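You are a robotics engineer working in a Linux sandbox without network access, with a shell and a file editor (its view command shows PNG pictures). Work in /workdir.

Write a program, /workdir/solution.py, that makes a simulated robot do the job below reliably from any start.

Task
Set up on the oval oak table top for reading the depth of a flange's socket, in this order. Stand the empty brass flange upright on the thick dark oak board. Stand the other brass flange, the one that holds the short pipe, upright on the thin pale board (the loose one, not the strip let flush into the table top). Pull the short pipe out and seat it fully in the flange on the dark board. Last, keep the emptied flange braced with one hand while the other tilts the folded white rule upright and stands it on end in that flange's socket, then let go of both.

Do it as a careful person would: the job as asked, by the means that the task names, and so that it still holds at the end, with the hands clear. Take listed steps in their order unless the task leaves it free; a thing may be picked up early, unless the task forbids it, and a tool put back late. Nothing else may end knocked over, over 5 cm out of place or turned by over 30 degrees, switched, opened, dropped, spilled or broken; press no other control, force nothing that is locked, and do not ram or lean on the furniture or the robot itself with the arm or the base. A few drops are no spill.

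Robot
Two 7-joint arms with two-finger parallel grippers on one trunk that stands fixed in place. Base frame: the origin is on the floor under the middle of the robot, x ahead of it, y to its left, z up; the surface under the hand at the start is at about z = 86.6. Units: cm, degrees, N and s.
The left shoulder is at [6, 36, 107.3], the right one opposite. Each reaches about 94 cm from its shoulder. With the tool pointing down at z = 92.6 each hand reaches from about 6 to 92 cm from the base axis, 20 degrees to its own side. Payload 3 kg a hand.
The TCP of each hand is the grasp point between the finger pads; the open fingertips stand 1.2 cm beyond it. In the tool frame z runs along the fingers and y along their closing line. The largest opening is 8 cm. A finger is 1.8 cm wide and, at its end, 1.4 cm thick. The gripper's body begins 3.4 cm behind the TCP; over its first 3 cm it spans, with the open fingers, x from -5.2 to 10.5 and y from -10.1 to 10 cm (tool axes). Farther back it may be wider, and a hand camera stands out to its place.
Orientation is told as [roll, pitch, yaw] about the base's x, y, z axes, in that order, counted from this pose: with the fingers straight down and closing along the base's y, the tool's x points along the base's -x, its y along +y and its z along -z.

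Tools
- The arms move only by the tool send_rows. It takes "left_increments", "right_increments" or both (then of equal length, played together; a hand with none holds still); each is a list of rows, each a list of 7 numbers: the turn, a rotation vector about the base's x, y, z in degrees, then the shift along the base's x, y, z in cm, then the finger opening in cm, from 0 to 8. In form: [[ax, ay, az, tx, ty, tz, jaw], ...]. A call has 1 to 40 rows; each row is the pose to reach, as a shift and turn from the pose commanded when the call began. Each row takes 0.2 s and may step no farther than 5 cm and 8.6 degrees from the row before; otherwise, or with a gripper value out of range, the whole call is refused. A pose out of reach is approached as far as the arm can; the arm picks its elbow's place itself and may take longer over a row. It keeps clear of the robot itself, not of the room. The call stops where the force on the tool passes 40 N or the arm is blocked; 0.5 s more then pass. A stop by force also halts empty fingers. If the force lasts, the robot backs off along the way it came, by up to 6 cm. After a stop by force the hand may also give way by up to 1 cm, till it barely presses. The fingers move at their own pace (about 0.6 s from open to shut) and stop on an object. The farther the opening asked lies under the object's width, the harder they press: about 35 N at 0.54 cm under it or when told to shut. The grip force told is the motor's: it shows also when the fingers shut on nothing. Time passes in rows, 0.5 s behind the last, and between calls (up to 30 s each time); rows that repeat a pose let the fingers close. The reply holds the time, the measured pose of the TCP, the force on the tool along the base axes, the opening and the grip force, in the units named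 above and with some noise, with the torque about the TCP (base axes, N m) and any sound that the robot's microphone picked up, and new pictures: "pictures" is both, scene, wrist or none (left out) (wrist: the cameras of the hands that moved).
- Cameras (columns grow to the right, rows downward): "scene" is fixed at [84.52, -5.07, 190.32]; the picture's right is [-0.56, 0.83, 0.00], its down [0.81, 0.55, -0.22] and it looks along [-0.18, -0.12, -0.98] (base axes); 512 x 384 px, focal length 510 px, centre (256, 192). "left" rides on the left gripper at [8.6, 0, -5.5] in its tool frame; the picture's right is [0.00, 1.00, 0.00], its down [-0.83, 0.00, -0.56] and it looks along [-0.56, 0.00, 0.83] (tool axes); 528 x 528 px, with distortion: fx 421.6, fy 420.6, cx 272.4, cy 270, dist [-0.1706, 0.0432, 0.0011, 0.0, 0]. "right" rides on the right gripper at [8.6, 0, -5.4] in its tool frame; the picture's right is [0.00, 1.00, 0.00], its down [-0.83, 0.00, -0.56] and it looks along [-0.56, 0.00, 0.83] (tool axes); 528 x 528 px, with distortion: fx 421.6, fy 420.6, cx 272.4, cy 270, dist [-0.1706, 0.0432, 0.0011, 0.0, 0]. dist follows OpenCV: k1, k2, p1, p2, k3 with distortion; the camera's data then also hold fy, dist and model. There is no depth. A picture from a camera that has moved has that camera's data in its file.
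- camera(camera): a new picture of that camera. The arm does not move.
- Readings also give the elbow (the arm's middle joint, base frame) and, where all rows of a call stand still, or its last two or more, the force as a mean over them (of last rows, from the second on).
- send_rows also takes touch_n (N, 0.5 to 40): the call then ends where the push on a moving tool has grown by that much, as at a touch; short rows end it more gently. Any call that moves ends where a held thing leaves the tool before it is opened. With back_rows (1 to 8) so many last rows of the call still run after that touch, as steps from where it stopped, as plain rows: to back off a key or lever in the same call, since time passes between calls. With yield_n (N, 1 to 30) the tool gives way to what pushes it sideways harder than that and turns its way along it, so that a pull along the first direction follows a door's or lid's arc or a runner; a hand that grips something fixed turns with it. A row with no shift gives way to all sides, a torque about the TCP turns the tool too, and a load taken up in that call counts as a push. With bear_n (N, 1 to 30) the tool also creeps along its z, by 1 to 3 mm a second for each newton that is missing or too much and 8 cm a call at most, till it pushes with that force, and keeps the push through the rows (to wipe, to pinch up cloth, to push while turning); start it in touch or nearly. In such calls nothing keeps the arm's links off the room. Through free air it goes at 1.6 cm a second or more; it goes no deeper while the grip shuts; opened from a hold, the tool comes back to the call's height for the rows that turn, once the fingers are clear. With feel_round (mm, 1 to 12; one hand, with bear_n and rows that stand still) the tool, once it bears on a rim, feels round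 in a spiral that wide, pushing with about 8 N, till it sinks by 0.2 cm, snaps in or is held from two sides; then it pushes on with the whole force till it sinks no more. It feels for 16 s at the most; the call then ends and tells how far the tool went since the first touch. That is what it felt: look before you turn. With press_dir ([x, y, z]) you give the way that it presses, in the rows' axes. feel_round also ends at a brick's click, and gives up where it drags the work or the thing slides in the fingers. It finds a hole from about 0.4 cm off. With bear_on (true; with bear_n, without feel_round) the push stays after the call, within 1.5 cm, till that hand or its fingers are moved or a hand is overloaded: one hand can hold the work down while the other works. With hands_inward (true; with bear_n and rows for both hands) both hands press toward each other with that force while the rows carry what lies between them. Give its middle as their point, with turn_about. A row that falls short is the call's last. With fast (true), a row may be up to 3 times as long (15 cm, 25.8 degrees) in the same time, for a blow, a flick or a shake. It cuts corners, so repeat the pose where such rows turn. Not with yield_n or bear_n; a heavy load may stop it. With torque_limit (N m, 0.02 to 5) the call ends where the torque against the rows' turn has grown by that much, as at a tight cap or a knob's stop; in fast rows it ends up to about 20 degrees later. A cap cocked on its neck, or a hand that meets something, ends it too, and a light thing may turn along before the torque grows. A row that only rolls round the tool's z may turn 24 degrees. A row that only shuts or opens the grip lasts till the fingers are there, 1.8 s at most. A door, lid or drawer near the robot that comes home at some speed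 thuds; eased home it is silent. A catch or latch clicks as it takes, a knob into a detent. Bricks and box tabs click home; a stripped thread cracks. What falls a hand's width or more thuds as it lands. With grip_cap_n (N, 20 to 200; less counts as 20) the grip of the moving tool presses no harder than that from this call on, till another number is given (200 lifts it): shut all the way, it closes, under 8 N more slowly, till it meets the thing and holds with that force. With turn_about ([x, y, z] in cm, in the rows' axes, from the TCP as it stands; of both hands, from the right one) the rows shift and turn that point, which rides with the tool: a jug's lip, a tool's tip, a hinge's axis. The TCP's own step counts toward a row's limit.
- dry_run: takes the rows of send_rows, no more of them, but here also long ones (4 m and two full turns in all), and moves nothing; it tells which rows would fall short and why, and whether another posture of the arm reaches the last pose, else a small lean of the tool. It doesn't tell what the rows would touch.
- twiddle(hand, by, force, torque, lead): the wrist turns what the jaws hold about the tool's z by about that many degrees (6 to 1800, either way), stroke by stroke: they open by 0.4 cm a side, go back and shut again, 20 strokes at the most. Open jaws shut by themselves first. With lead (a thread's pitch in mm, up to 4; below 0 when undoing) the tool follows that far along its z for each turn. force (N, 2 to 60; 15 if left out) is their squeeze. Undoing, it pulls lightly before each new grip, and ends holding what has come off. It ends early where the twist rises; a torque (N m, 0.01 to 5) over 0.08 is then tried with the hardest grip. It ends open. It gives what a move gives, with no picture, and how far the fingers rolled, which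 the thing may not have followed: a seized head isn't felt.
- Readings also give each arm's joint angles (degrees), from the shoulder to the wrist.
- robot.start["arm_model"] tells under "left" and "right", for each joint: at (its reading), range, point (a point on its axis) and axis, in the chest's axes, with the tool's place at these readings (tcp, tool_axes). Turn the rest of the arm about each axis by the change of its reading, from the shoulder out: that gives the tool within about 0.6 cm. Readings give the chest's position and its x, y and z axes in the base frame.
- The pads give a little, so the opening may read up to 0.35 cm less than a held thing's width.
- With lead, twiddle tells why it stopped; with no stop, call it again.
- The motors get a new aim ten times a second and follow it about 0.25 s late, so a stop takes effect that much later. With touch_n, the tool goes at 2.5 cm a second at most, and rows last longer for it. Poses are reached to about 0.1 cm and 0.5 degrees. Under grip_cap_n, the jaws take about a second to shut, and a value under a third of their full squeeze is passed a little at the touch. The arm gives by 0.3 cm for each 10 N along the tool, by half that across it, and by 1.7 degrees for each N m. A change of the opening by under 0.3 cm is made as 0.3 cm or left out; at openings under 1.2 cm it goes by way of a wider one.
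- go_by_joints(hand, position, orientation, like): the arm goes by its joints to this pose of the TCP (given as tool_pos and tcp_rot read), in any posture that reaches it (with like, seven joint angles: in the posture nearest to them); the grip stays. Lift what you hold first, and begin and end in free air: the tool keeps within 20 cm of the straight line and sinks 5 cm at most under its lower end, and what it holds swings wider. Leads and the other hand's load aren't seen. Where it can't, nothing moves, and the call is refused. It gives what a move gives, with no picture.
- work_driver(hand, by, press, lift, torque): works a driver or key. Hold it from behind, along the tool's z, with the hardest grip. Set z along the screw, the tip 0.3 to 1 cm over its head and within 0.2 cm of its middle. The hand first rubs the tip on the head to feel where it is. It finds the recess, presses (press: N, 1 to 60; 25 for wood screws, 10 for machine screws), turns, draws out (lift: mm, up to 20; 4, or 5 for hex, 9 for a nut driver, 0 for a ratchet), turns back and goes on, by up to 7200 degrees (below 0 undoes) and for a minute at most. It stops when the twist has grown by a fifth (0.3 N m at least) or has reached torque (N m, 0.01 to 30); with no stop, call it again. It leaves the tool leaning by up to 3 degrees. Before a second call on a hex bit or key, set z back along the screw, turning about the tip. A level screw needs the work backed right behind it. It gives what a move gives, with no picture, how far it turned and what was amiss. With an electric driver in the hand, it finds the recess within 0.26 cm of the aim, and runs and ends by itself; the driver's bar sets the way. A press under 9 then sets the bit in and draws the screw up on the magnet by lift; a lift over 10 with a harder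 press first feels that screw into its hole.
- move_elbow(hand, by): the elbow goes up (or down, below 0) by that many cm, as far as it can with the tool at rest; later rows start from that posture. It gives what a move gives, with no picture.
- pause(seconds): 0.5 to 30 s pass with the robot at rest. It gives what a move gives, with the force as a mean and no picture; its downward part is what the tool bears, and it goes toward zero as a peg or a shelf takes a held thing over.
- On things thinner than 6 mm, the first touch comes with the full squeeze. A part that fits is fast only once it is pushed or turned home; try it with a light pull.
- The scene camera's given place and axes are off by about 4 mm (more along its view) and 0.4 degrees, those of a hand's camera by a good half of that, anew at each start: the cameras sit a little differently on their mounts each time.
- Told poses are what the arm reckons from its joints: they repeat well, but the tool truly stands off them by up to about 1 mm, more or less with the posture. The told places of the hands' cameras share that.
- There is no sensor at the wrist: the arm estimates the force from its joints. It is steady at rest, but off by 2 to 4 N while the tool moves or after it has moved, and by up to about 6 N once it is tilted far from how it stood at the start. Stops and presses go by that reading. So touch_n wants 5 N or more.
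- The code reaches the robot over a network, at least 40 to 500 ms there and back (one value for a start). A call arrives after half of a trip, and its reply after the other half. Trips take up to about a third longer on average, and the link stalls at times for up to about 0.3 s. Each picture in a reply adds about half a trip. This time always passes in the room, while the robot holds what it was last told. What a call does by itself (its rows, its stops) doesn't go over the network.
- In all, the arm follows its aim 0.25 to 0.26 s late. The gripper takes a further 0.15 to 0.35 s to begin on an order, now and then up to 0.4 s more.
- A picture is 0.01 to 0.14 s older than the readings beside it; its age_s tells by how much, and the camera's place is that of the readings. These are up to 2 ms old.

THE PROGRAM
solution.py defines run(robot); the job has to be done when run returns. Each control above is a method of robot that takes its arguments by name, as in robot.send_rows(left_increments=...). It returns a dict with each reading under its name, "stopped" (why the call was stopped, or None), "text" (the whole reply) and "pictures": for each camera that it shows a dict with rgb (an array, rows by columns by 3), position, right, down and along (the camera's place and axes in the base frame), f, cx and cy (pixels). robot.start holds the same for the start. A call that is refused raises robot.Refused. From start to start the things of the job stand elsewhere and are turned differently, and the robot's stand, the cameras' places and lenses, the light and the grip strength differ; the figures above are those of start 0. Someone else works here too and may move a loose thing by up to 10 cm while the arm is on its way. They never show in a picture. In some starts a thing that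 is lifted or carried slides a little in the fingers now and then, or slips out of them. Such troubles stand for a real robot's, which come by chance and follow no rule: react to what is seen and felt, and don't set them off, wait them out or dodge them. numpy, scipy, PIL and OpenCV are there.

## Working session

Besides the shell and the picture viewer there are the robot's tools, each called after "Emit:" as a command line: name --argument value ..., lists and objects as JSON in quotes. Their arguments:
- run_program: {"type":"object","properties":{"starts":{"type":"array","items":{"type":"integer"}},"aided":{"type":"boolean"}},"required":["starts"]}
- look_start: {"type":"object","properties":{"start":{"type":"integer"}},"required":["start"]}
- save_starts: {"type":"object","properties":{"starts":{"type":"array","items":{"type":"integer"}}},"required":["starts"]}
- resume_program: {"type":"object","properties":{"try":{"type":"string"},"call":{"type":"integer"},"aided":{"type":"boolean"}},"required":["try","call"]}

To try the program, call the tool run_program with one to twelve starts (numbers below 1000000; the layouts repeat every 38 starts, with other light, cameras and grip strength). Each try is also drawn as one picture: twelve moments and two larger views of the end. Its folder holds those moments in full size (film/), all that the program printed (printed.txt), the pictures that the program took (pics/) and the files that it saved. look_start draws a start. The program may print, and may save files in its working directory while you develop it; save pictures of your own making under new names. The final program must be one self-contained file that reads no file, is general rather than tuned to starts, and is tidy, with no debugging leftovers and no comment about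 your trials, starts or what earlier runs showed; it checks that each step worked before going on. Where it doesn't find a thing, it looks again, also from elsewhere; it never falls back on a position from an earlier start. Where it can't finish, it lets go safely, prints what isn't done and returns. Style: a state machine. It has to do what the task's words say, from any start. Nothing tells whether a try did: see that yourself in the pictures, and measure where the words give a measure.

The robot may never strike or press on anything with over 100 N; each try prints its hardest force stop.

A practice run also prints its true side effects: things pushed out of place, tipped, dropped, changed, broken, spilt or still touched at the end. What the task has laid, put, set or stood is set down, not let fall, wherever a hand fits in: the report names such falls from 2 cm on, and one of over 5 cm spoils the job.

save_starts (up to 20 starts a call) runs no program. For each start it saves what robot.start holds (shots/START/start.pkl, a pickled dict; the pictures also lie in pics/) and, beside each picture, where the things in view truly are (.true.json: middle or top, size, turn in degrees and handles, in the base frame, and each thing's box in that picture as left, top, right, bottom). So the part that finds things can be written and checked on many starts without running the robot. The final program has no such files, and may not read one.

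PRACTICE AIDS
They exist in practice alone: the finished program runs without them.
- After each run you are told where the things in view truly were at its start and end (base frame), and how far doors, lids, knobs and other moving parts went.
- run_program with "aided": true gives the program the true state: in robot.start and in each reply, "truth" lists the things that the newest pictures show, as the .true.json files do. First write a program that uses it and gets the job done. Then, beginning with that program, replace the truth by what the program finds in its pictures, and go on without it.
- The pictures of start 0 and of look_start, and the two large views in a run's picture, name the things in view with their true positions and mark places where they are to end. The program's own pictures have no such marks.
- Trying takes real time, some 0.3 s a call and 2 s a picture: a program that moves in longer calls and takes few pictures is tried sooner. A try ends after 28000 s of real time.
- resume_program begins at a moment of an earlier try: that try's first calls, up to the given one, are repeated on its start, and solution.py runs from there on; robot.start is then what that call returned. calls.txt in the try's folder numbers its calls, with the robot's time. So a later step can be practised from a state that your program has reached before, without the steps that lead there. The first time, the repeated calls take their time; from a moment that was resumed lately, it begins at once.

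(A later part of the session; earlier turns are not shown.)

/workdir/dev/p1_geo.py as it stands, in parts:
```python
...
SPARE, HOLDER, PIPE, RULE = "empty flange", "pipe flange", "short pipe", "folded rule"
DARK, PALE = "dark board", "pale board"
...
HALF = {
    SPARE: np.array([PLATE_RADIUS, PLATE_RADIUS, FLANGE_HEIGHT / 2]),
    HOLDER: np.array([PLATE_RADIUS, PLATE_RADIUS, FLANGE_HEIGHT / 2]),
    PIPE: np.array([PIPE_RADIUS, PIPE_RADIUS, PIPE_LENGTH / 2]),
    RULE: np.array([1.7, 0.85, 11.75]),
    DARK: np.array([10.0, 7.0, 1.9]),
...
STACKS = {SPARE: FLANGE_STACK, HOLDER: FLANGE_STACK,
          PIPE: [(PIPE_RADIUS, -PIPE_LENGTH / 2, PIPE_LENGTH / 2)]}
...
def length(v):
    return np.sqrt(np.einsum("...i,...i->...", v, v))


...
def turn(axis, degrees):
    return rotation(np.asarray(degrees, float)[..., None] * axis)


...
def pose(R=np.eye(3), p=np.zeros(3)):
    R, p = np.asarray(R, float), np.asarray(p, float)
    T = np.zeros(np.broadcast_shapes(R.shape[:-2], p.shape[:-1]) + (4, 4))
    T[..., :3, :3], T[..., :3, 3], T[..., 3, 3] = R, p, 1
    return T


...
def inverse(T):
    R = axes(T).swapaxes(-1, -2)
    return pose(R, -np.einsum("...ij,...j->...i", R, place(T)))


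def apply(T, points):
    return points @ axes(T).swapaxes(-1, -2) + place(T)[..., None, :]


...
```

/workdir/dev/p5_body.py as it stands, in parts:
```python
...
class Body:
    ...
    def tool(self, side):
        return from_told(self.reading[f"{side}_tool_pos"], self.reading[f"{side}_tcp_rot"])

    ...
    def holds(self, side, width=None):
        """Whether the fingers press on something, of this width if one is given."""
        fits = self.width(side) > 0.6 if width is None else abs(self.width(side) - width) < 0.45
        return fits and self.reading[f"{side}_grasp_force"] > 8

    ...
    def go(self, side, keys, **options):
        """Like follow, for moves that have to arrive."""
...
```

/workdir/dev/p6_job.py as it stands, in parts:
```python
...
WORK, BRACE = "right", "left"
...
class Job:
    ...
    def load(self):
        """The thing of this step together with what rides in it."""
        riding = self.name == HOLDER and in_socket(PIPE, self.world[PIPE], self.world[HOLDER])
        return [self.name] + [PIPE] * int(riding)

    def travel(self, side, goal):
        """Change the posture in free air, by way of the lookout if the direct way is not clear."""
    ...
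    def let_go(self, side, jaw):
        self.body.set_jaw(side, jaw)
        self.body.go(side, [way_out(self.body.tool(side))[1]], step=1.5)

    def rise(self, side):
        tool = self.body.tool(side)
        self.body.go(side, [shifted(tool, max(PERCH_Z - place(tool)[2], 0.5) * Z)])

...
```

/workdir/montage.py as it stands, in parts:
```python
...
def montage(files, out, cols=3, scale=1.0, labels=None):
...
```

```bash
cd /workdir; cat dev/p5_body.py dev/p6_job.py dev/aided_eyes.py dev/tail_aided.py
```

```text
# ---------------------------------------------------------------- moving the arms

SIDES = ("left", "right")


class Body:
    """The robot's latest readings, and its moves in terms of poses."""

    def __init__(self, robot):
        self.robot = robot
        self.reading = robot.start
        self.arms = {side: Arm(side, robot.start) for side in SIDES}
        self.jaw = {side: 8.0 for side in SIDES}

    def tool(self, side):
        return from_told(self.reading[f"{side}_tool_pos"], self.reading[f"{side}_tcp_rot"])

    def posture(self, side):
        return np.array(self.reading[f"{side}_joint angles"], float)

    def width(self, side):
        return self.reading[f"{side}_width"]

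    def force(self, side):
        return np.array(self.reading.get(f"{side}_mean force", self.reading[f"{side}_wrist_force"]))

    def balls(self, side):
        return self.arms[side].balls(self.posture(side), self.width(side))

    def holds(self, side, width=None):
        """Whether the fingers press on something, of this width if one is given."""
        fits = self.width(side) > 0.6 if width is None else abs(self.width(side) - width) < 0.45
        return fits and self.reading[f"{side}_grasp_force"] > 8

    def call(self, control, **arguments):
        """Use a control of the robot; returns why it stopped early, if it did."""
        try:
            self.reading = getattr(self.robot, control)(**arguments)
        except self.robot.Refused as refusal:
            raise Trouble(f"{control} was refused: {refusal}") from refusal
        return self.reading["stopped"]

    def follow(self, side, keys, step=3.0, angle_step=7.0, **options):
        """Move the tool straight through key poses; returns why it stopped early, if it did."""
        keys = [self.tool(side)] + list(keys)
        path = np.concatenate([leg(a, b, step, angle_step, eased=True) for a, b in zip(keys, keys[1:])])
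        while len(path):
            spin, shift = difference(self.tool(side), path[:40])
            count = min([len(spin), *np.flatnonzero(length(spin) > 150)])
            rows = np.c_[spin, shift, np.full(len(spin), self.jaw[side])][:count]
            stopped = self.call("send_rows", **{f"{side}_increments": rows.tolist()}, **options)
            if stopped:
                return stopped
            path = path[count:]
        return None

    def go(self, side, keys, **options):
        """Like follow, for moves that have to arrive."""
        stopped = self.follow(side, keys, **options)
        if stopped:
            raise Trouble(f"the {side} hand {stopped}")
        spin, shift = difference(self.tool(side), keys[-1])
        if length(shift) > 0.8 or length(spin) > 3:
            raise Trouble(f"the {side} hand fell short by {length(shift):.1f} cm")

    def stand_still(self, side, rows, **options):
        row = [0.0] * 6 + [self.jaw[side]]
        return self.call("send_rows", **{f"{side}_increments": [row] * rows}, **options)

    def set_jaw(self, side, jaw):
        self.jaw[side] = jaw
        self.stand_still(side, 2)

    def swing(self, side, goal):
        """Go to a posture by the joints, in pieces that stay close to the straight joint path."""
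        start = self.posture(side)
        span = np.abs(goal - start) / [35, 35, 50, 45, 80, 60, 130]
        pieces = math.ceil(span.max() - 0.02)
        for k in range(1, pieces + 1):
            q = start + (goal - start) * k / pieces
            position, orientation = to_told(self.arms[side].chain(q)[0])
            stopped = self.call("go_by_joints", hand=side, position=position,
                                orientation=orientation, like=q.tolist())
            if stopped:
                raise Trouble(f"the {side} arm {stopped}")


# ---------------------------------------------------------------- the job

WORK, BRACE = "right", "left"
TRIES_PER_STEP = 6

# Where each hand waits and overlooks the table: place, heading and tilt of its fingers.
LOOKOUTS = {"right": ((56, -31, 128), 12, -12), "left": ((52, 22, 126), -48, -4)}


class Job:
    """The state machine. Each state is a method that returns the name of the next state."""

    def __init__(self, robot):
        self.body = Body(robot)
        self.eyes = Eyes(self.body)
        self.world = {}       # name -> pose
        self.tries = dict.fromkeys((name for name, _ in STEPS), 0)
        self.name = self.base = self.grips = self.plan = self.grip = self.brace_plan = None
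        self.braced = False
        self.inland = None    # a place well inside the table's edge
        self.lookouts = {side: self.lookout_posture(side) for side in SIDES}

    def run(self):
        state = "survey"
        while state != "end":
            try:
                print("STATE", state, self.name, self.body.reading["time"])
                state = getattr(self, state)()
            except Trouble as trouble:
                print(f"{state}: {trouble}")
                state = "end" if state == "recover" else "recover"

    # ---- helpers

    def lookout_posture(self, side):
        position, heading, tilt = LOOKOUTS[side]
        arm = self.body.arms[side]
        q, _ = arm.solve(pose(tool_axes(heading, tilt, 0), position)[None])
        return q[np.argmin(arm.strain(q))]

    def room(self, side):
        other = SIDES[1 - SIDES.index(side)]
        return Room(self.world.items(), self.body.balls(other))

    def load(self):
        """The thing of this step together with what rides in it."""
        riding = self.name == HOLDER and in_socket(PIPE, self.world[PIPE], self.world[HOLDER])
        return [self.name] + [PIPE] * int(riding)

    def travel(self, side, goal):
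        """Change the posture in free air, by way of the lookout if the direct way is not clear."""
        arm, room, start = self.body.arms[side], self.room(side), self.body.posture(side)
        for way in ([goal], [self.lookouts[side], goal]):
            q = np.concatenate([np.linspace(a, b, 25) for a, b in zip([start] + way, way)])
            gaps = room.gap(*arm.balls(q, 8.0))
            if gaps.min() >= min(3.0, gaps[0] - 0.3, gaps[-1] - 0.3):
                for posture in way:
                    self.body.swing(side, posture)
                return
        raise Trouble(f"no clear way for the {side} arm")

    def is_done(self, name, base):
        T = self.world[name]
        if name in (PIPE, RULE) and T[2, 2] < 0:
            T = T @ UPSIDE_DOWN
        off = apply(inverse(seat(name, base, self.world[base])), foot_of(name, T)[None])[0]
        off = np.abs(off + HALF[name][2] * Z)
        if base in STACKS:
            return math.hypot(off[0], off[1]) < 1.4 and off[2] < 0.6 and tilt_of(T) < 5
        slack = np.maximum(HALF[base][:2] - PLATE_RADIUS, 0) / 2 + 0.9
        return bool((off[:2] < slack).all()) and off[2] < 0.6 and tilt_of(T) < 4

    def routes(self, room, T):
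        goal = place(seat(self.name, self.base, self.world[self.base]))
        rise = HEADROOM + SOCKET_DEPTH * (self.base in STACKS)
        lift = HEADROOM * Z
        for flange in (SPARE, HOLDER):
            if self.name in (PIPE, RULE) and in_socket(self.name, T, self.world[flange]):
                lift = (SOCKET_DEPTH + HEADROOM) * T[:3, 2] * np.sign(T[2, 2])
        yaws = np.arange(-270, 271, 30.0) if tilt_of(T) > 45 else np.arange(-75, 76, 15.0)
        return find_routes(room, self.name, T, goal, rise, lift, yaws, self.inland)

    def plan_step(self, room):
        """The best way to take the step's thing and bring it to its place, or None."""
        T, arm, best = self.world[self.name], self.body.arms[WORK], None
        ends = [T]
        if self.name in (PIPE, RULE):
            ends = [end for end in (T, T @ UPSIDE_DOWN) if end[2, 2] > -0.5]
        rest = room.without(*self.load())
        for end in ends:
            reaches = find_reaches(arm, rest.plus(self.name, T), self.name, end, self.grips)
            if reaches:
                plan = find_carry(arm, rest, reaches, self.routes(rest, end), self.grips.width)
                if plan and (best is None or plan.cost + 3 < best.cost):
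                    best = plan
        return best

    def plan_brace(self):
        """Ways for the other hand to hold the flange, from different sides, the best first."""
        flange = self.world[HOLDER]
        room = Room(self.world.items(), self.body.arms[WORK].balls(self.lookouts[WORK], 8.0))
        reaches = find_reaches(self.body.arms[BRACE], room, HOLDER, flange, brace_grips())
        heading = lambda reach: unit((reach.thing @ reach.grip)[:3, 2] * [1, 1, 0])
        chosen = []
        for reach in sorted(reaches, key=lambda reach: reach.cost + 2 * heading(reach)[1]):
            if all(heading(reach) @ heading(other) < 0.9 for other in chosen):
                chosen.append(reach)
        return chosen[:3]

    def come_near(self, side, reach, jaw):
        """Bring the open hand to where it sees the thing along its fingers."""
        self.travel(side, reach.perch)
        self.body.jaw[side] = jaw
        self.body.go(side, [way_out(reach.thing @ reach.grip)[1]])

    def take_hold(self, side, tool, width):
        self.body.go(side, [way_out(tool)[1], tool], step=0.6, touch_n=12)
        self.body.set_jaw(side, 0.0)
        if not self.body.holds(side, width):
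            raise Trouble(f"the {side} fingers closed to {self.body.width(side):.1f} cm")

    def let_go(self, side, jaw):
        self.body.set_jaw(side, jaw)
        self.body.go(side, [way_out(self.body.tool(side))[1]], step=1.5)

    def rise(self, side):
        tool = self.body.tool(side)
        self.body.go(side, [shifted(tool, max(PERCH_Z - place(tool)[2], 0.5) * Z)])

    def move_held(self, keys, **options):
        self.body.go(WORK, [key @ self.grip for key in keys], **options)
        if not self.body.holds(WORK, self.grips.width):
            raise Trouble(f"the {self.name} is no longer in the fingers")

    def held_pose(self):
        return self.body.tool(WORK) @ inverse(self.grip)

    # ---- states

    def survey(self):
        for side in SIDES:
            self.travel(side, self.lookouts[side])
        self.eyes.update(self.world)
        if self.inland is None:
            self.inland = (place(self.world[SPARE]) + place(self.world[HOLDER])) / 2
        return "choose"

    def choose(self):
        open_steps = [step for step in STEPS if not self.is_done(*step)]
        if not open_steps:
            return "finish"
        self.name, self.base = open_steps[0]
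        self.tries[self.name] += 1
        if self.tries[self.name] > TRIES_PER_STEP:
            return "finish"
        T = self.world[self.name]
        if self.name == RULE:
            self.grips = rule_grips(flat=abs(T[2, 1]) > 0.7)
            return "prepare_brace"
        self.grips = pipe_grips() if self.name == PIPE else flange_grips(len(self.load()) > 1)
        self.plan = self.plan_step(self.room(WORK))
        if self.plan is None:
            raise Trouble(f"no way found to move the {self.name}")
        return "approach"

    def prepare_brace(self):
        """Brace before the rule is picked up, unless the bracing hand would be in the way."""
        braces = self.plan_brace()
        for self.brace_plan in braces:
            other = self.body.arms[BRACE].balls(self.brace_plan.posture, 2 * HUB_RADIUS)
            self.plan = self.plan_step(Room(self.world.items(), other))
            if self.plan:
                self.travel(WORK, self.lookouts[WORK])
                return "brace"
        raise Trouble("no way found to stand the rule in the socket")

    def brace(self):
        reach = self.brace_plan
        self.come_near(BRACE, reach, 8.0)
        self.eyes.update(self.world)
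        flange = pose(axes(reach.thing), place(self.world[HOLDER]))
        self.take_hold(BRACE, flange @ reach.grip, 2 * HUB_RADIUS)
        self.braced = True
        return "approach"

    def approach(self):
        reach = self.plan.reach
        self.come_near(WORK, reach, self.grips.jaw)
        before = dict(self.world)
        self.eyes.update(self.world)
        if any(length(place(self.world[name]) - place(before[name])) > 1.0 for name in before):
            raise Trouble("something has been moved")
        reach.thing = self.world[self.name] @ inverse(before[self.name]) @ reach.thing
        return "grasp"

    def grasp(self):
        reach = self.plan.reach
        self.take_hold(WORK, reach.thing @ reach.grip, self.grips.width)
        self.grip = inverse(reach.thing) @ self.body.tool(WORK)
        self.grip[:3, 3] -= self.grip[:3, 1] * (self.grip[:3, 1] @ place(self.grip))
        return "carry"

    def carry(self):
        keys = self.plan.keys
        self.eyes.update({}, held=self.name)
        self.move_held([shifted(self.held_pose(), place(keys[1]) - place(keys[0]))], step=1.0)
        self.move_held(keys[2:-1], step=2.0, angle_step=5.0)
        self.eyes.update({}, held=self.name)
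        return "set_down"

    def set_down(self):
        goal = pose(axes(self.plan.keys[-1]), place(seat(self.name, self.base, self.world[self.base])))
        self.move_held([shifted(goal, (place(self.plan.keys[-2]) - place(self.plan.keys[-1])))])
        stopped = self.body.follow(WORK, [shifted(goal, -0.8 * Z) @ self.grip], step=0.4, touch_n=7)
        print("   set down", stopped and stopped[:70], place(self.held_pose()) - place(goal))
        self.body.call("pause", seconds=0.5)
        self.eyes.update({}, held=self.name)
        if not self.body.holds(WORK, self.grips.width):
            raise Trouble(f"the {self.name} is no longer in the fingers")
        return "release"

    def release(self):
        self.let_go(WORK, self.grips.jaw)
        self.eyes.update(self.world)
        self.rise(WORK)
        if self.braced:
            self.travel(WORK, self.lookouts[WORK])
            self.let_go(BRACE, 8.0)
            self.braced = False
            self.rise(BRACE)
            return "survey"
        return "choose"

    def recover(self):
        for side in (WORK, BRACE):
            if self.body.holds(side):
                if side == WORK:
                    self.body.follow(side, [shifted(self.body.tool(side), -14 * Z)], step=0.5, touch_n=7)
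                self.let_go(side, 8.0)
            self.rise(side)
            self.body.set_jaw(side, 8.0)
        self.braced = False
        return "survey"

    def finish(self):
        for name, base in STEPS:
            if not self.is_done(name, base):
                print(f"Not done: the {name} does not stand at the {base}.")
        return "end"


def run(robot):
    Job(robot).run()


import pickle
NAMES={SPARE:'spare flange',HOLDER:'pipe flange',PIPE:'short pipe',DARK:'dark oak sample',PALE:'thin test board',RULE:'folding rule'}
class Eyes:
    def __init__(s,body):
        s.body=body; s.log=[]; s.prev={}
        old=body.call
        def call(control,**a):
            st=old(control,**a); r=body.reading; h=a.get('hand') or ('left' if 'left_increments' in a else 'right')
            print('  t%.1f'%r['time'],control,h,len(a.get(h+'_increments',[])),r[h+'_tool_pos'],'F',r[h+'_wrist_force'],'w',r[h+'_width'],r[h+'_grasp_force'],
                  'q',np.round(r[h+'_joint angles']).astype(int).tolist(),('dq %.1f'%np.abs(np.array(a['like'])-r[h+'_joint angles']).max()) if 'like' in a else '',st[:90] if st else '',r.get('sound',''))
            return st
        body.call=call
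    def update(s,world,held=None):
        pics={};T={}
        for c in ('scene','left','right'):
            r=s.body.robot.camera(camera=c); pics[c]=r['pictures'][c]; T.update({t['name']:t for t in r['truth']})
        s.log.append(dict(pics=pics,truth=T,held=held,reading={k:v for k,v in s.body.reading.items() if k not in('pictures','truth')}))
        pickle.dump((s.body.robot.start['arm_model'],s.body.robot.start['chest position'],s.log),open('log.pkl','wb'))
        for n,tn in NAMES.items():
            if tn not in T: continue
            t=T[tn]; c=np.array(t['centre'],float)
            if n in s.prev and (length(c-s.prev[n][0])>0.15 or t['tilt']!=s.prev[n][1]): print('     truth',n,t['centre'],t['yaw'],t['tilt'],t['foot_top_z'])
            s.prev[n]=(c,t['tilt'])
            if n==RULE:
                if t['foot_top_z'][1]-t['foot_top_z'][0]>20: R=turn(Y,abs(90.-t['tilt']))
                else: R=turn(Z,float(t['yaw']))@turn(Y,90.)@turn(Z,90.*(t['tilt']>45))
            elif n in STACKS:
                R=np.eye(3); c[2]=t['foot_top_z'][0]+HALF[n][2]
                if 5<t['tilt']<175 and not held: print('GIVE UP tilted',n,t); raise SystemExit
            else: R=turn(Z,t['yaw']+90.*(n==DARK))
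            world[n]=pose(R,c)
_run=Job.run if 'Job' in globals() else None


def run(robot):
    try: Job(robot).run()
    except SystemExit: pass
```

```bash
cd /workdir; ls -la runs/*/log.pkl; cat truth.py montage.py; ls shots/0 shots/0/pics; cat shots/0/pics/*scene*.true.json | head -c 3500; ls runs/006_start2/pics | head -50
```

```text
-rw-r--r-- 1 agent agent  4785054 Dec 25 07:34 runs/005_start21/log.pkl
-rw-r--r-- 1 agent agent 58952716 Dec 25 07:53 runs/006_start2/log.pkl
import json,pickle,glob
def load(s):
    d=pickle.load(open(f'/workdir/shots/{s}/start.pkl','rb'))
    T={}
    for c in ('scene','left','right'):
        for t in json.load(open(f'/workdir/shots/{s}/pics/000_{c}.true.json'))['things']:
            T.setdefault(t['name'],t)
    return d,T
import sys, cv2, numpy as np
def montage(files, out, cols=3, scale=1.0, labels=None):
    ims=[]
    for i,f in enumerate(files):
        im=cv2.imread(f) if isinstance(f,str) else f.copy()
        if scale!=1: im=cv2.resize(im,None,fx=scale,fy=scale,interpolation=cv2.INTER_AREA if scale<1 else cv2.INTER_CUBIC)
        cv2.putText(im,str(labels[i] if labels else (f if isinstance(f,str) else i))[-28:],(4,16),0,0.5,(0,0,255),1)
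        ims.append(im)
    h=max(i.shape[0] for i in ims); w=max(i.shape[1] for i in ims)
    rows=(len(ims)+cols-1)//cols
    M=np.zeros((rows*h,cols*w,3),np.uint8)
    for k,im in enumerate(ims):
        M[k//cols*h:k//cols*h+im.shape[0],k%cols*w:k%cols*w+im.shape[1]]=im
    cv2.imwrite(out,M)
if __name__=='__main__':
    montage(sys.argv[4:],sys.argv[1],int(sys.argv[2]),float(sys.argv[3]))
shots/0:
pics
start.pkl

shots/0/pics:
000_left.json
000_left.png
000_left.true.json
000_right.json
000_right.png
000_right.true.json
000_scene.json
000_scene.png
000_scene.true.json
{"time_s": 0.0, "things": [{"name": "spare flange", "centre": [72.8, -19.1, 93.6], "size": [11.9, 11.9, 6.5], "yaw": -135.0, "tilt": 0, "foot_top_z": [90.4, 96.9], "box": [201, 184, 261, 244]}, {"name": "dark oak sample", "centre": [80.7, -34.6, 92.3], "size": [14.0, 20.0, 3.8], "yaw": 142.0, "tilt": 0, "foot_top_z": [90.4, 94.2], "box": [94, 143, 193, 262]}, {"name": "pipe flange", "centre": [84.0, -3.5, 93.6], "size": [11.9, 11.9, 6.5], "yaw": -105.0, "tilt": 0, "foot_top_z": [90.4, 96.9], "box": [234, 275, 297, 339]}, {"name": "thin test board", "centre": [60.8, -8.5, 91.0], "size": [16.0, 10.0, 1.2], "yaw": -45.0, "tilt": 0, "foot_top_z": [90.4, 91.6], "box": [265, 162, 354, 226]}, {"name": "short pipe", "centre": [84.0, -3.5, 97.1], "size": [4.8, 4.7, 11.7], "yaw": -125.0, "tilt": 0, "foot_top_z": [91.3, 103.0], "box": [252, 292, 281, 321]}, {"name": "spare flange socket", "top": [72.8, -19.1, 91.2], "size": [5.1, 5.1], "yaw": -147.0}, {"name": "folding rule", "centre": [58.7, -28.2, 92.1], "size": [23.5, 1.7, 3.4], "yaw": -32.0, "tilt": 0, "foot_top_z": [90.4, 93.8], "box": [178, 104, 287, 159]}, {"name": "flange socket", "top": [84.0, -3.5, 91.3], "size": [5.1, 5.1], "yaw": -135.0}, {"name": "wireless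 charger", "centre": [71.7, 8.4, 88.5], "size": [16.3, 9.2, 2.2], "yaw": -143.0, "tilt": 0, "foot_top_z": [87.4, 89.7], "box": [323, 245, 378, 332]}, {"name": "foam mounting pad", "centre": [71.6, 8.5, 87.2], "size": [18.6, 11.8, 0.4], "yaw": -143.0, "tilt": 0, "foot_top_z": [87.0, 87.4], "box": [318, 240, 383, 337]}, {"name": "plywood cover plate", "centre": [86.3, 6.4, 90.1], "size": [19.8, 8.4, 0.6], "yaw": -143.0, "tilt": 0, "foot_top_z": [89.8, 90.4], "box": [279, 292, 327, 384]}]}000_left.json
000_left.png
000_right.json
000_right.png
000_scene.json
000_scene.png
003_scene.json
003_scene.png
004_left.json
004_left.png
005_right.json
005_right.png
009_scene.json
009_scene.png
010_left.json
010_left.png
011_right.json
011_right.png
015_scene.json
015_scene.png
016_left.json
016_left.png
017_right.json
017_right.png
025_scene.json
025_scene.png
026_left.json
026_left.png
027_right.json
027_right.png
031_scene.json
031_scene.png
032_left.json
032_left.png
033_right.json
033_right.png
037_scene.json
037_scene.png
038_left.json
038_left.png
039_right.json
039_right.png
043_scene.json
043_scene.png
044_left.json
044_left.png
045_right.json
045_right.png
050_scene.json
050_scene.png
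```

```bash
cd /workdir; python3 montage.py view/m.png 3 1.0 $(for s in 0 5 10 17 25 33; do ls shots/$s/pics/*scene.png; done)
```

```text
(no output)
```

View /workdir/view/m.png

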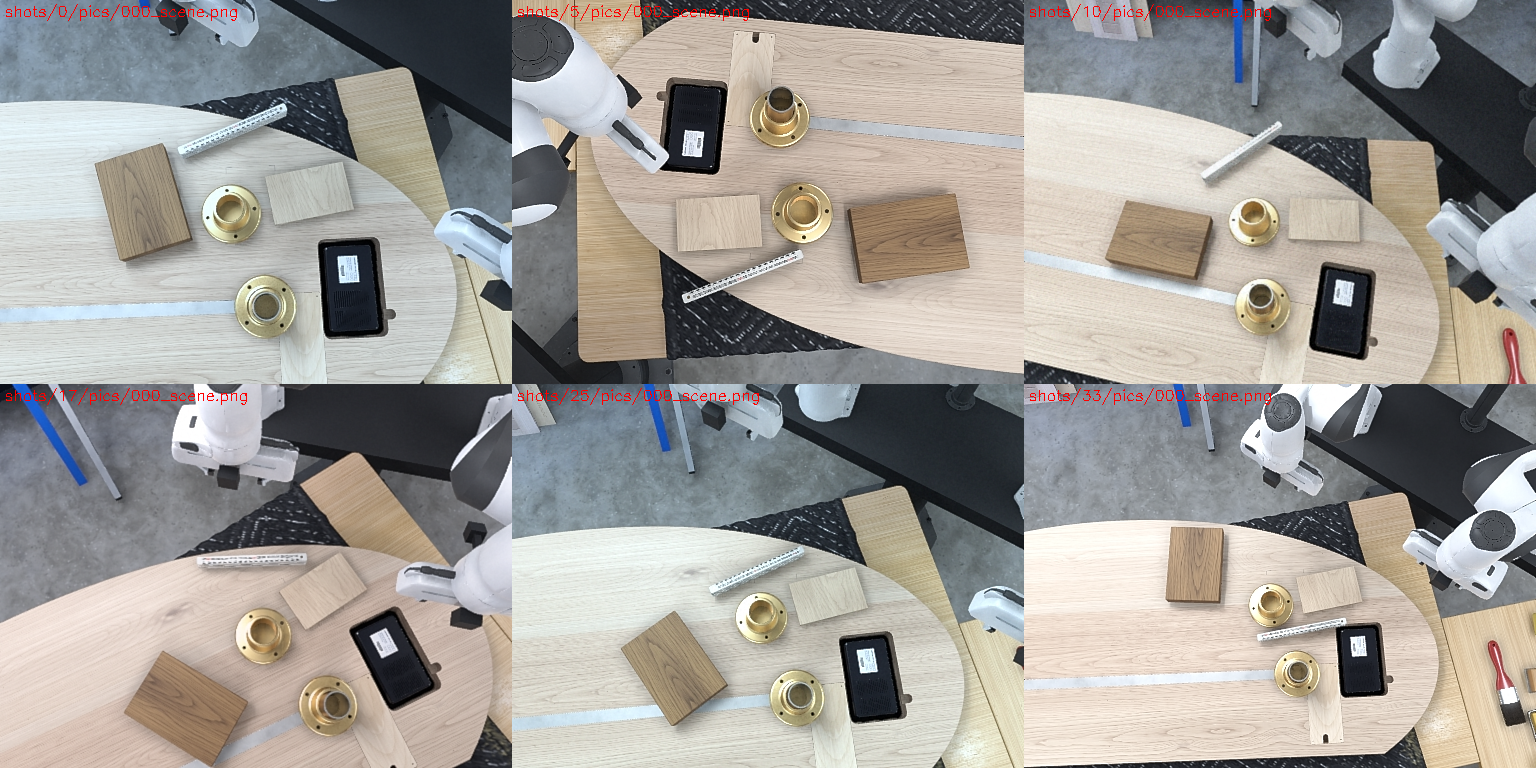

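```bash
cd /workdir; python3 - <<'E'
import pickle,cv2,numpy as np
from montage import montage
m,c,log=pickle.load(open('runs/006_start2/log.pkl','rb'))
print(len(log))
print({k:(v if k!='rgb' else v.shape) for k,v in log[0]['pics']['right'].items()})
print({k:(v if k!='rgb' else v.shape) for k,v in log[0]['pics']['scene'].items()})
print(log[0]['reading'].keys())
ims=[cv2.cvtColor(l['pics']['right']['rgb'],cv2.COLOR_RGB2BGR) for l in log]
montage(ims,'view/m.png',7,0.53,[f"{i} {l['held']}" for i,l in enumerate(log)])
ims=[cv2.cvtColor(l['pics']['left']['rgb'],cv2.COLOR_RGB2BGR) for l in log]
montage(ims,'view/m2.png',7,0.53,[f"{i} {l['held']}" for i,l in enumerate(log)])
E
```

```text
26
{'position': array([ 48.8 , -32.51, 134.91]), 'right': array([-2.042e-01,  9.789e-01, -9.000e-04]), 'down': array([0.905 , 0.1892, 0.3808]), 'along': array([ 0.373 ,  0.077 , -0.9246]), 'f': 421.6, 'cx': 272.4, 'cy': 270.0, 'fy': 420.6, 'dist': array([-0.1706,  0.0432,  0.0011,  0.    ,  0.    ]), 'model': 'radial', 'age_s': 0.084, 'rgb': (528, 528, 3)}
{'position': array([ 90.93, -13.87, 189.17]), 'right': array([0.0252, 0.9997, 0.    ]), 'down': array([ 0.939 , -0.0236, -0.3432]), 'along': array([-0.3431,  0.0086, -0.9393]), 'f': 512.3, 'cx': 256.0, 'cy': 192.0, 'age_s': 0.098, 'rgb': (384, 512, 3)}
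dict_keys(['stopped', 'text', 'time', 'left_tool_pos', 'left_tcp_rot', 'left_wrist_force', 'left_moment', 'left_width', 'left_grasp_force', 'left_joint angles', 'left_elbow', 'right_tool_pos', 'right_tcp_rot', 'right_wrist_force', 'right_moment', 'right_width', 'right_grasp_force', 'right_joint angles', 'right_elbow', 'chest position', 'chest axes'])
```

View /workdir/view/m.png

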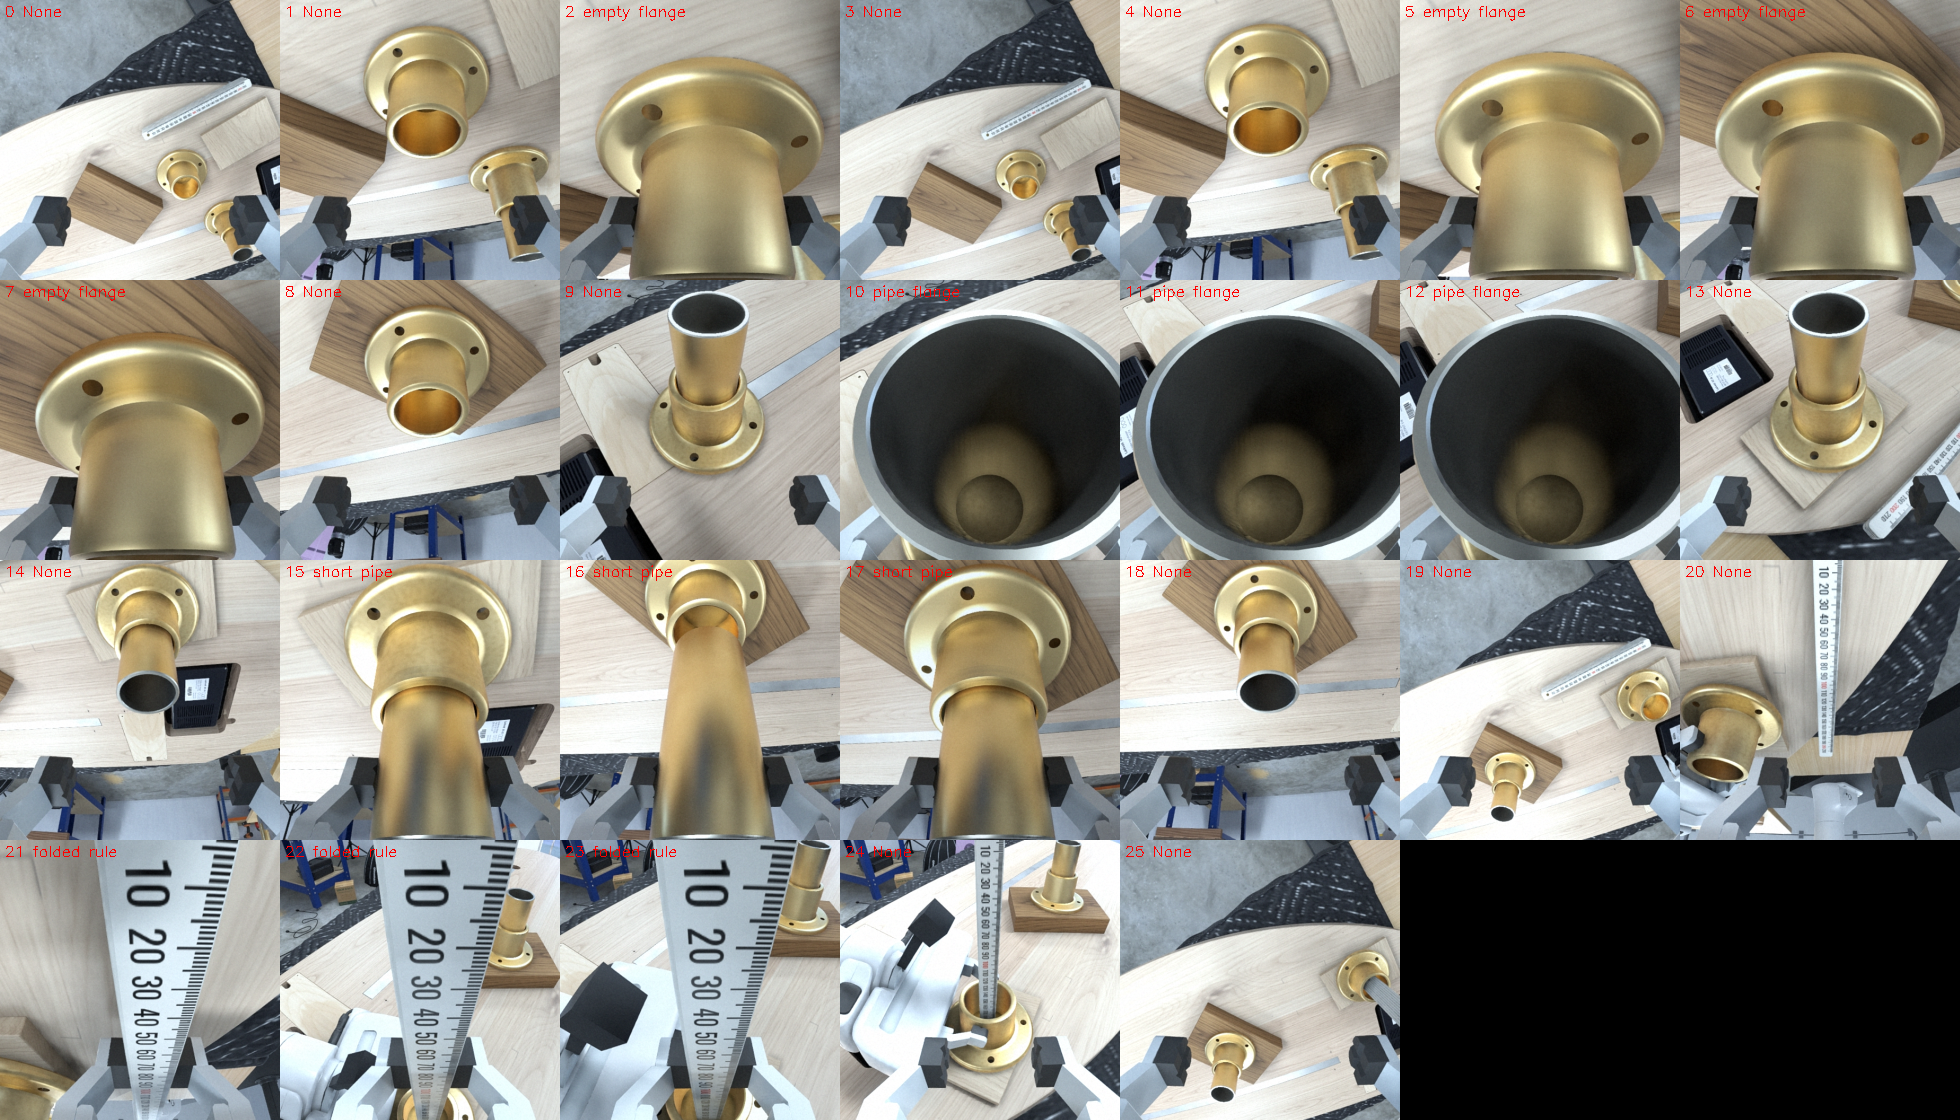

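View /workdir/view/m2.png

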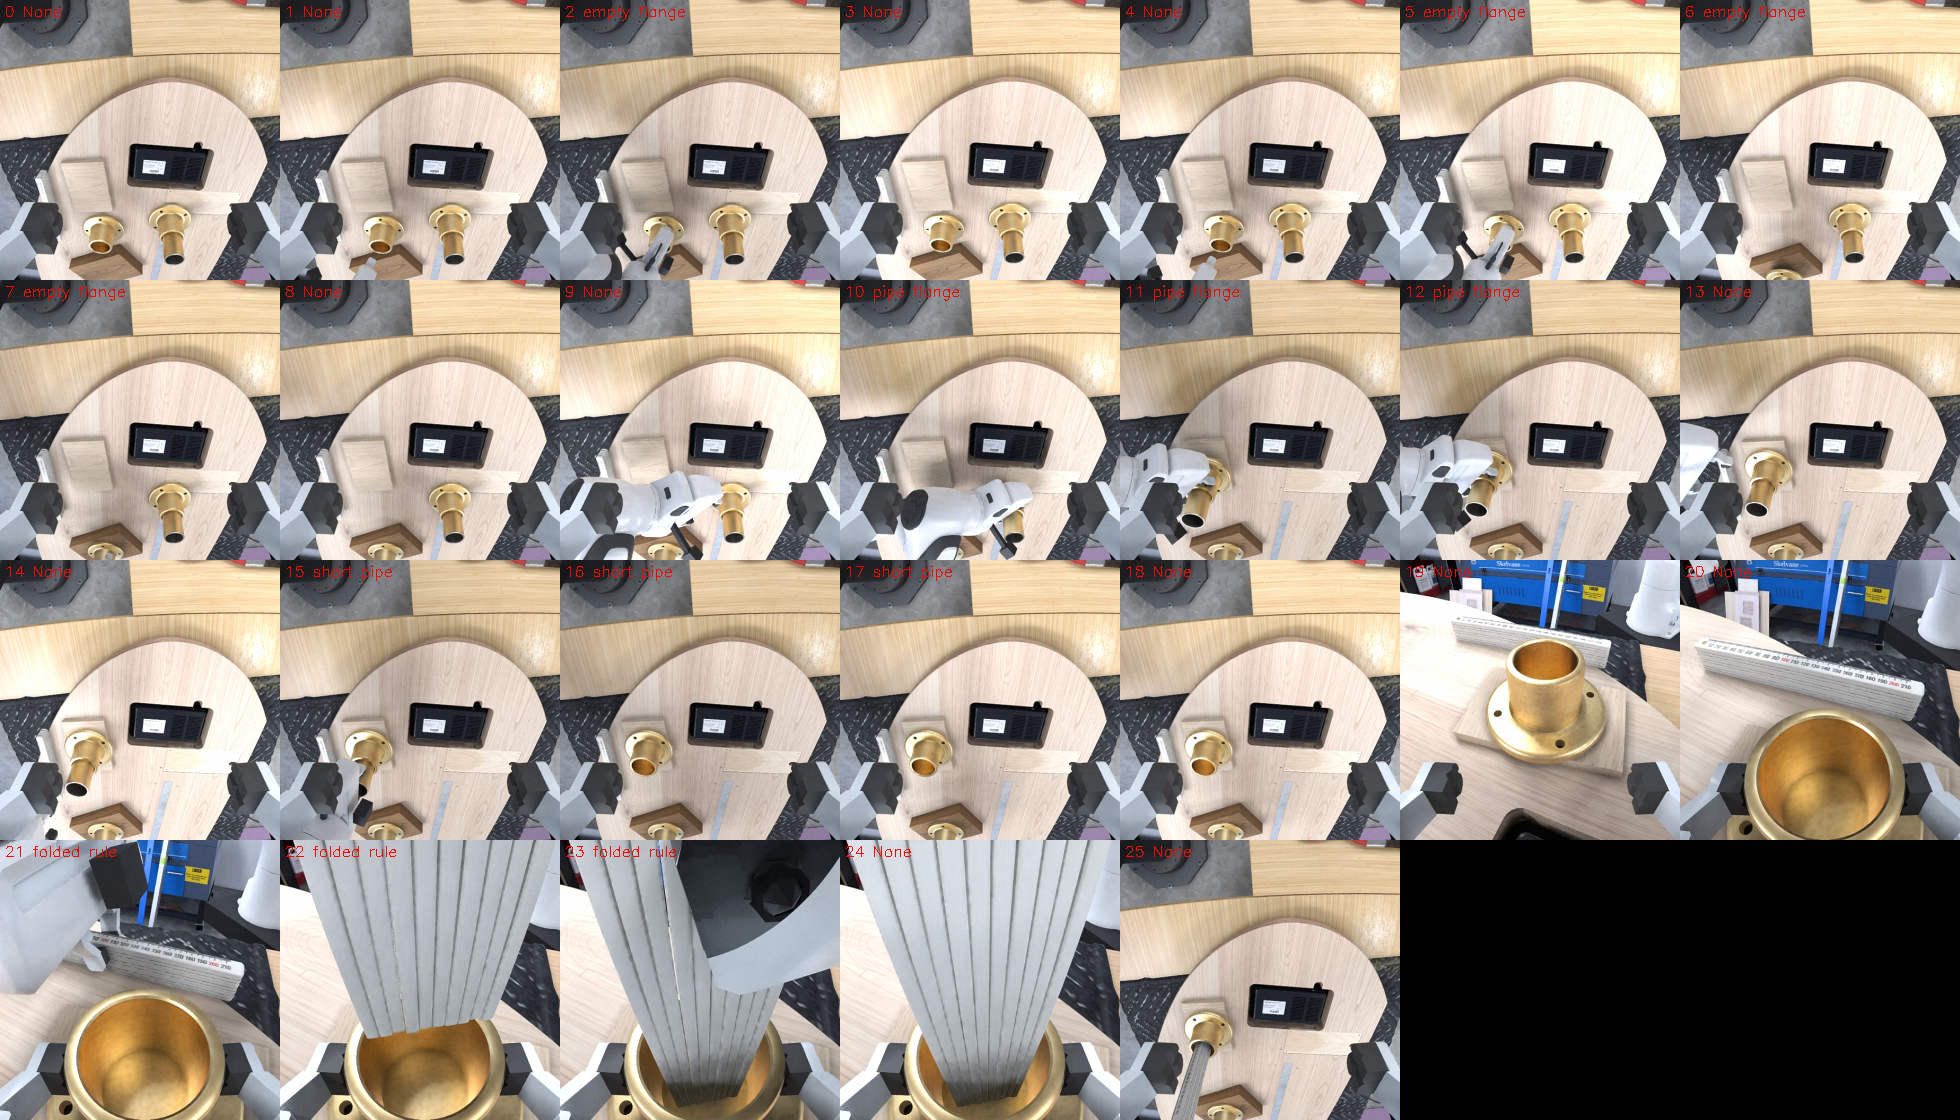

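```bash
cd /workdir; df -h . | tail -1; python3 - <<'E'
import re
s=open('dev/p6_job.py').read()
s=s.replace('''        self.body.go(WORK, [key @ self.grip for key in keys], **options)
        if not self.body.holds(WORK, self.grips.width):
            raise''','''        self.body.go(WORK, [key @ self.grip for key in keys], **options)
        if not self.body.holds(WORK, self.grips.width):
            self.body.call("pause", seconds=1.0)
            raise''')
s=s.replace('''        for side in (WORK, BRACE):
            if self.body.holds(side):''','''        self.body.call("pause", seconds=1.5)
        for side in (WORK, BRACE):
            if self.body.holds(side):''')
s=s.replace('''            self.travel(WORK, self.lookouts[WORK])
            self.let_go(BRACE, 8.0)
            self.braced = False
            self.rise(BRACE)
            return "survey"''','''            self.let_go(BRACE, 8.0)
            self.braced = False
            self.rise(BRACE)
            self.eyes.update(self.world)
            return "finish"''')
s=s.replace('''print("STATE", state, self.name, self.body.reading["time"])''','''self.body.state=(state,self.name)''')
open('dev/p6_job.py','w').write(s)
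E
cat > dev/aided_eyes.py <<'E'


NAMES={SPARE:'spare flange',HOLDER:'pipe flange',PIPE:'short pipe',DARK:'dark oak sample',PALE:'thin test board',RULE:'folding rule'}
class Eyes:
    def __init__(s,body):
        s.body=body; s.prev={}; s.T={t['name']:t for t in body.robot.start['truth']}; s.f=open('trace.txt','w'); body.state=None; s.rel=None
        old=body.call
        def call(control,**a):
            st=old(control,**a); r=body.reading; h=a.get('hand') or ('left' if 'left_increments' in a else 'right')
            s.T.update({t['name']:t for t in r.get('truth',[])})
            print('t%.1f'%r['time'],body.state,control,h,len(a.get(h+'_increments',[])),r[h+'_tool_pos'],'F',r[h+'_wrist_force'],'w',r[h+'_width'],r[h+'_grasp_force'],st[:90] if st else '',r.get('sound',''),file=s.f)
            if st and 'left the tool' in st: print('t%.1f'%r['time'],body.state,'SLIP at',r[h+'_tool_pos'])
            for n,tn in NAMES.items():
                if tn not in s.T: continue
                t=s.T[tn]; c=np.array(t['centre'],float)
                if n in s.prev and (length(c-s.prev[n][0])>0.15 or t['tilt']!=s.prev[n][1]):
                    loc=apply(inverse(body.tool('right')),c[None])[0]
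                    print('     truth',n,t['centre'],t['yaw'],t['tilt'],t['foot_top_z'],'in hand',loc.round(1),file=s.f)
                    if body.state[0] in('survey','approach','brace','grasp','prepare_brace') and length(c-s.prev[n][0])>0.8: print('t%.1f'%r['time'],body.state,'MOVED',n,(c-s.prev[n][0]).round(1),'hand at %.0f'%length(loc))
                s.prev[n]=(c,t['tilt'])
            s.f.flush()
            return st
        body.call=call
    def update(s,world,held=None):
        if held: return
        T=s.T
        for n,tn in NAMES.items():
            if tn not in T: continue
            t=T[tn]; c=np.array(t['centre'],float)
            if n==RULE:
                if t['foot_top_z'][1]-t['foot_top_z'][0]>20: R=turn(Y,abs(90.-t['tilt']))
                else: R=turn(Z,float(t['yaw']))@turn(Y,90.)@turn(Z,90.*(t['tilt']>45))
            elif n in STACKS:
                R=np.eye(3); c[2]=t['foot_top_z'][0]+HALF[n][2]
                if 5<t['tilt']<175 and not held: print('GIVE UP tilted',n,t); raise SystemExit
            else: R=turn(Z,t['yaw']+90.*(n==DARK))
            world[n]=pose(R,c)
E
cat dev/p1_geo.py dev/p2_arm.py dev/p3_plan.py dev/aided_eyes.py dev/p5_body.py dev/p6_job.py dev/tail_aided.py > solution.py
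```

```text
/dev/vda        252G  1.7G   80G   3% /
```

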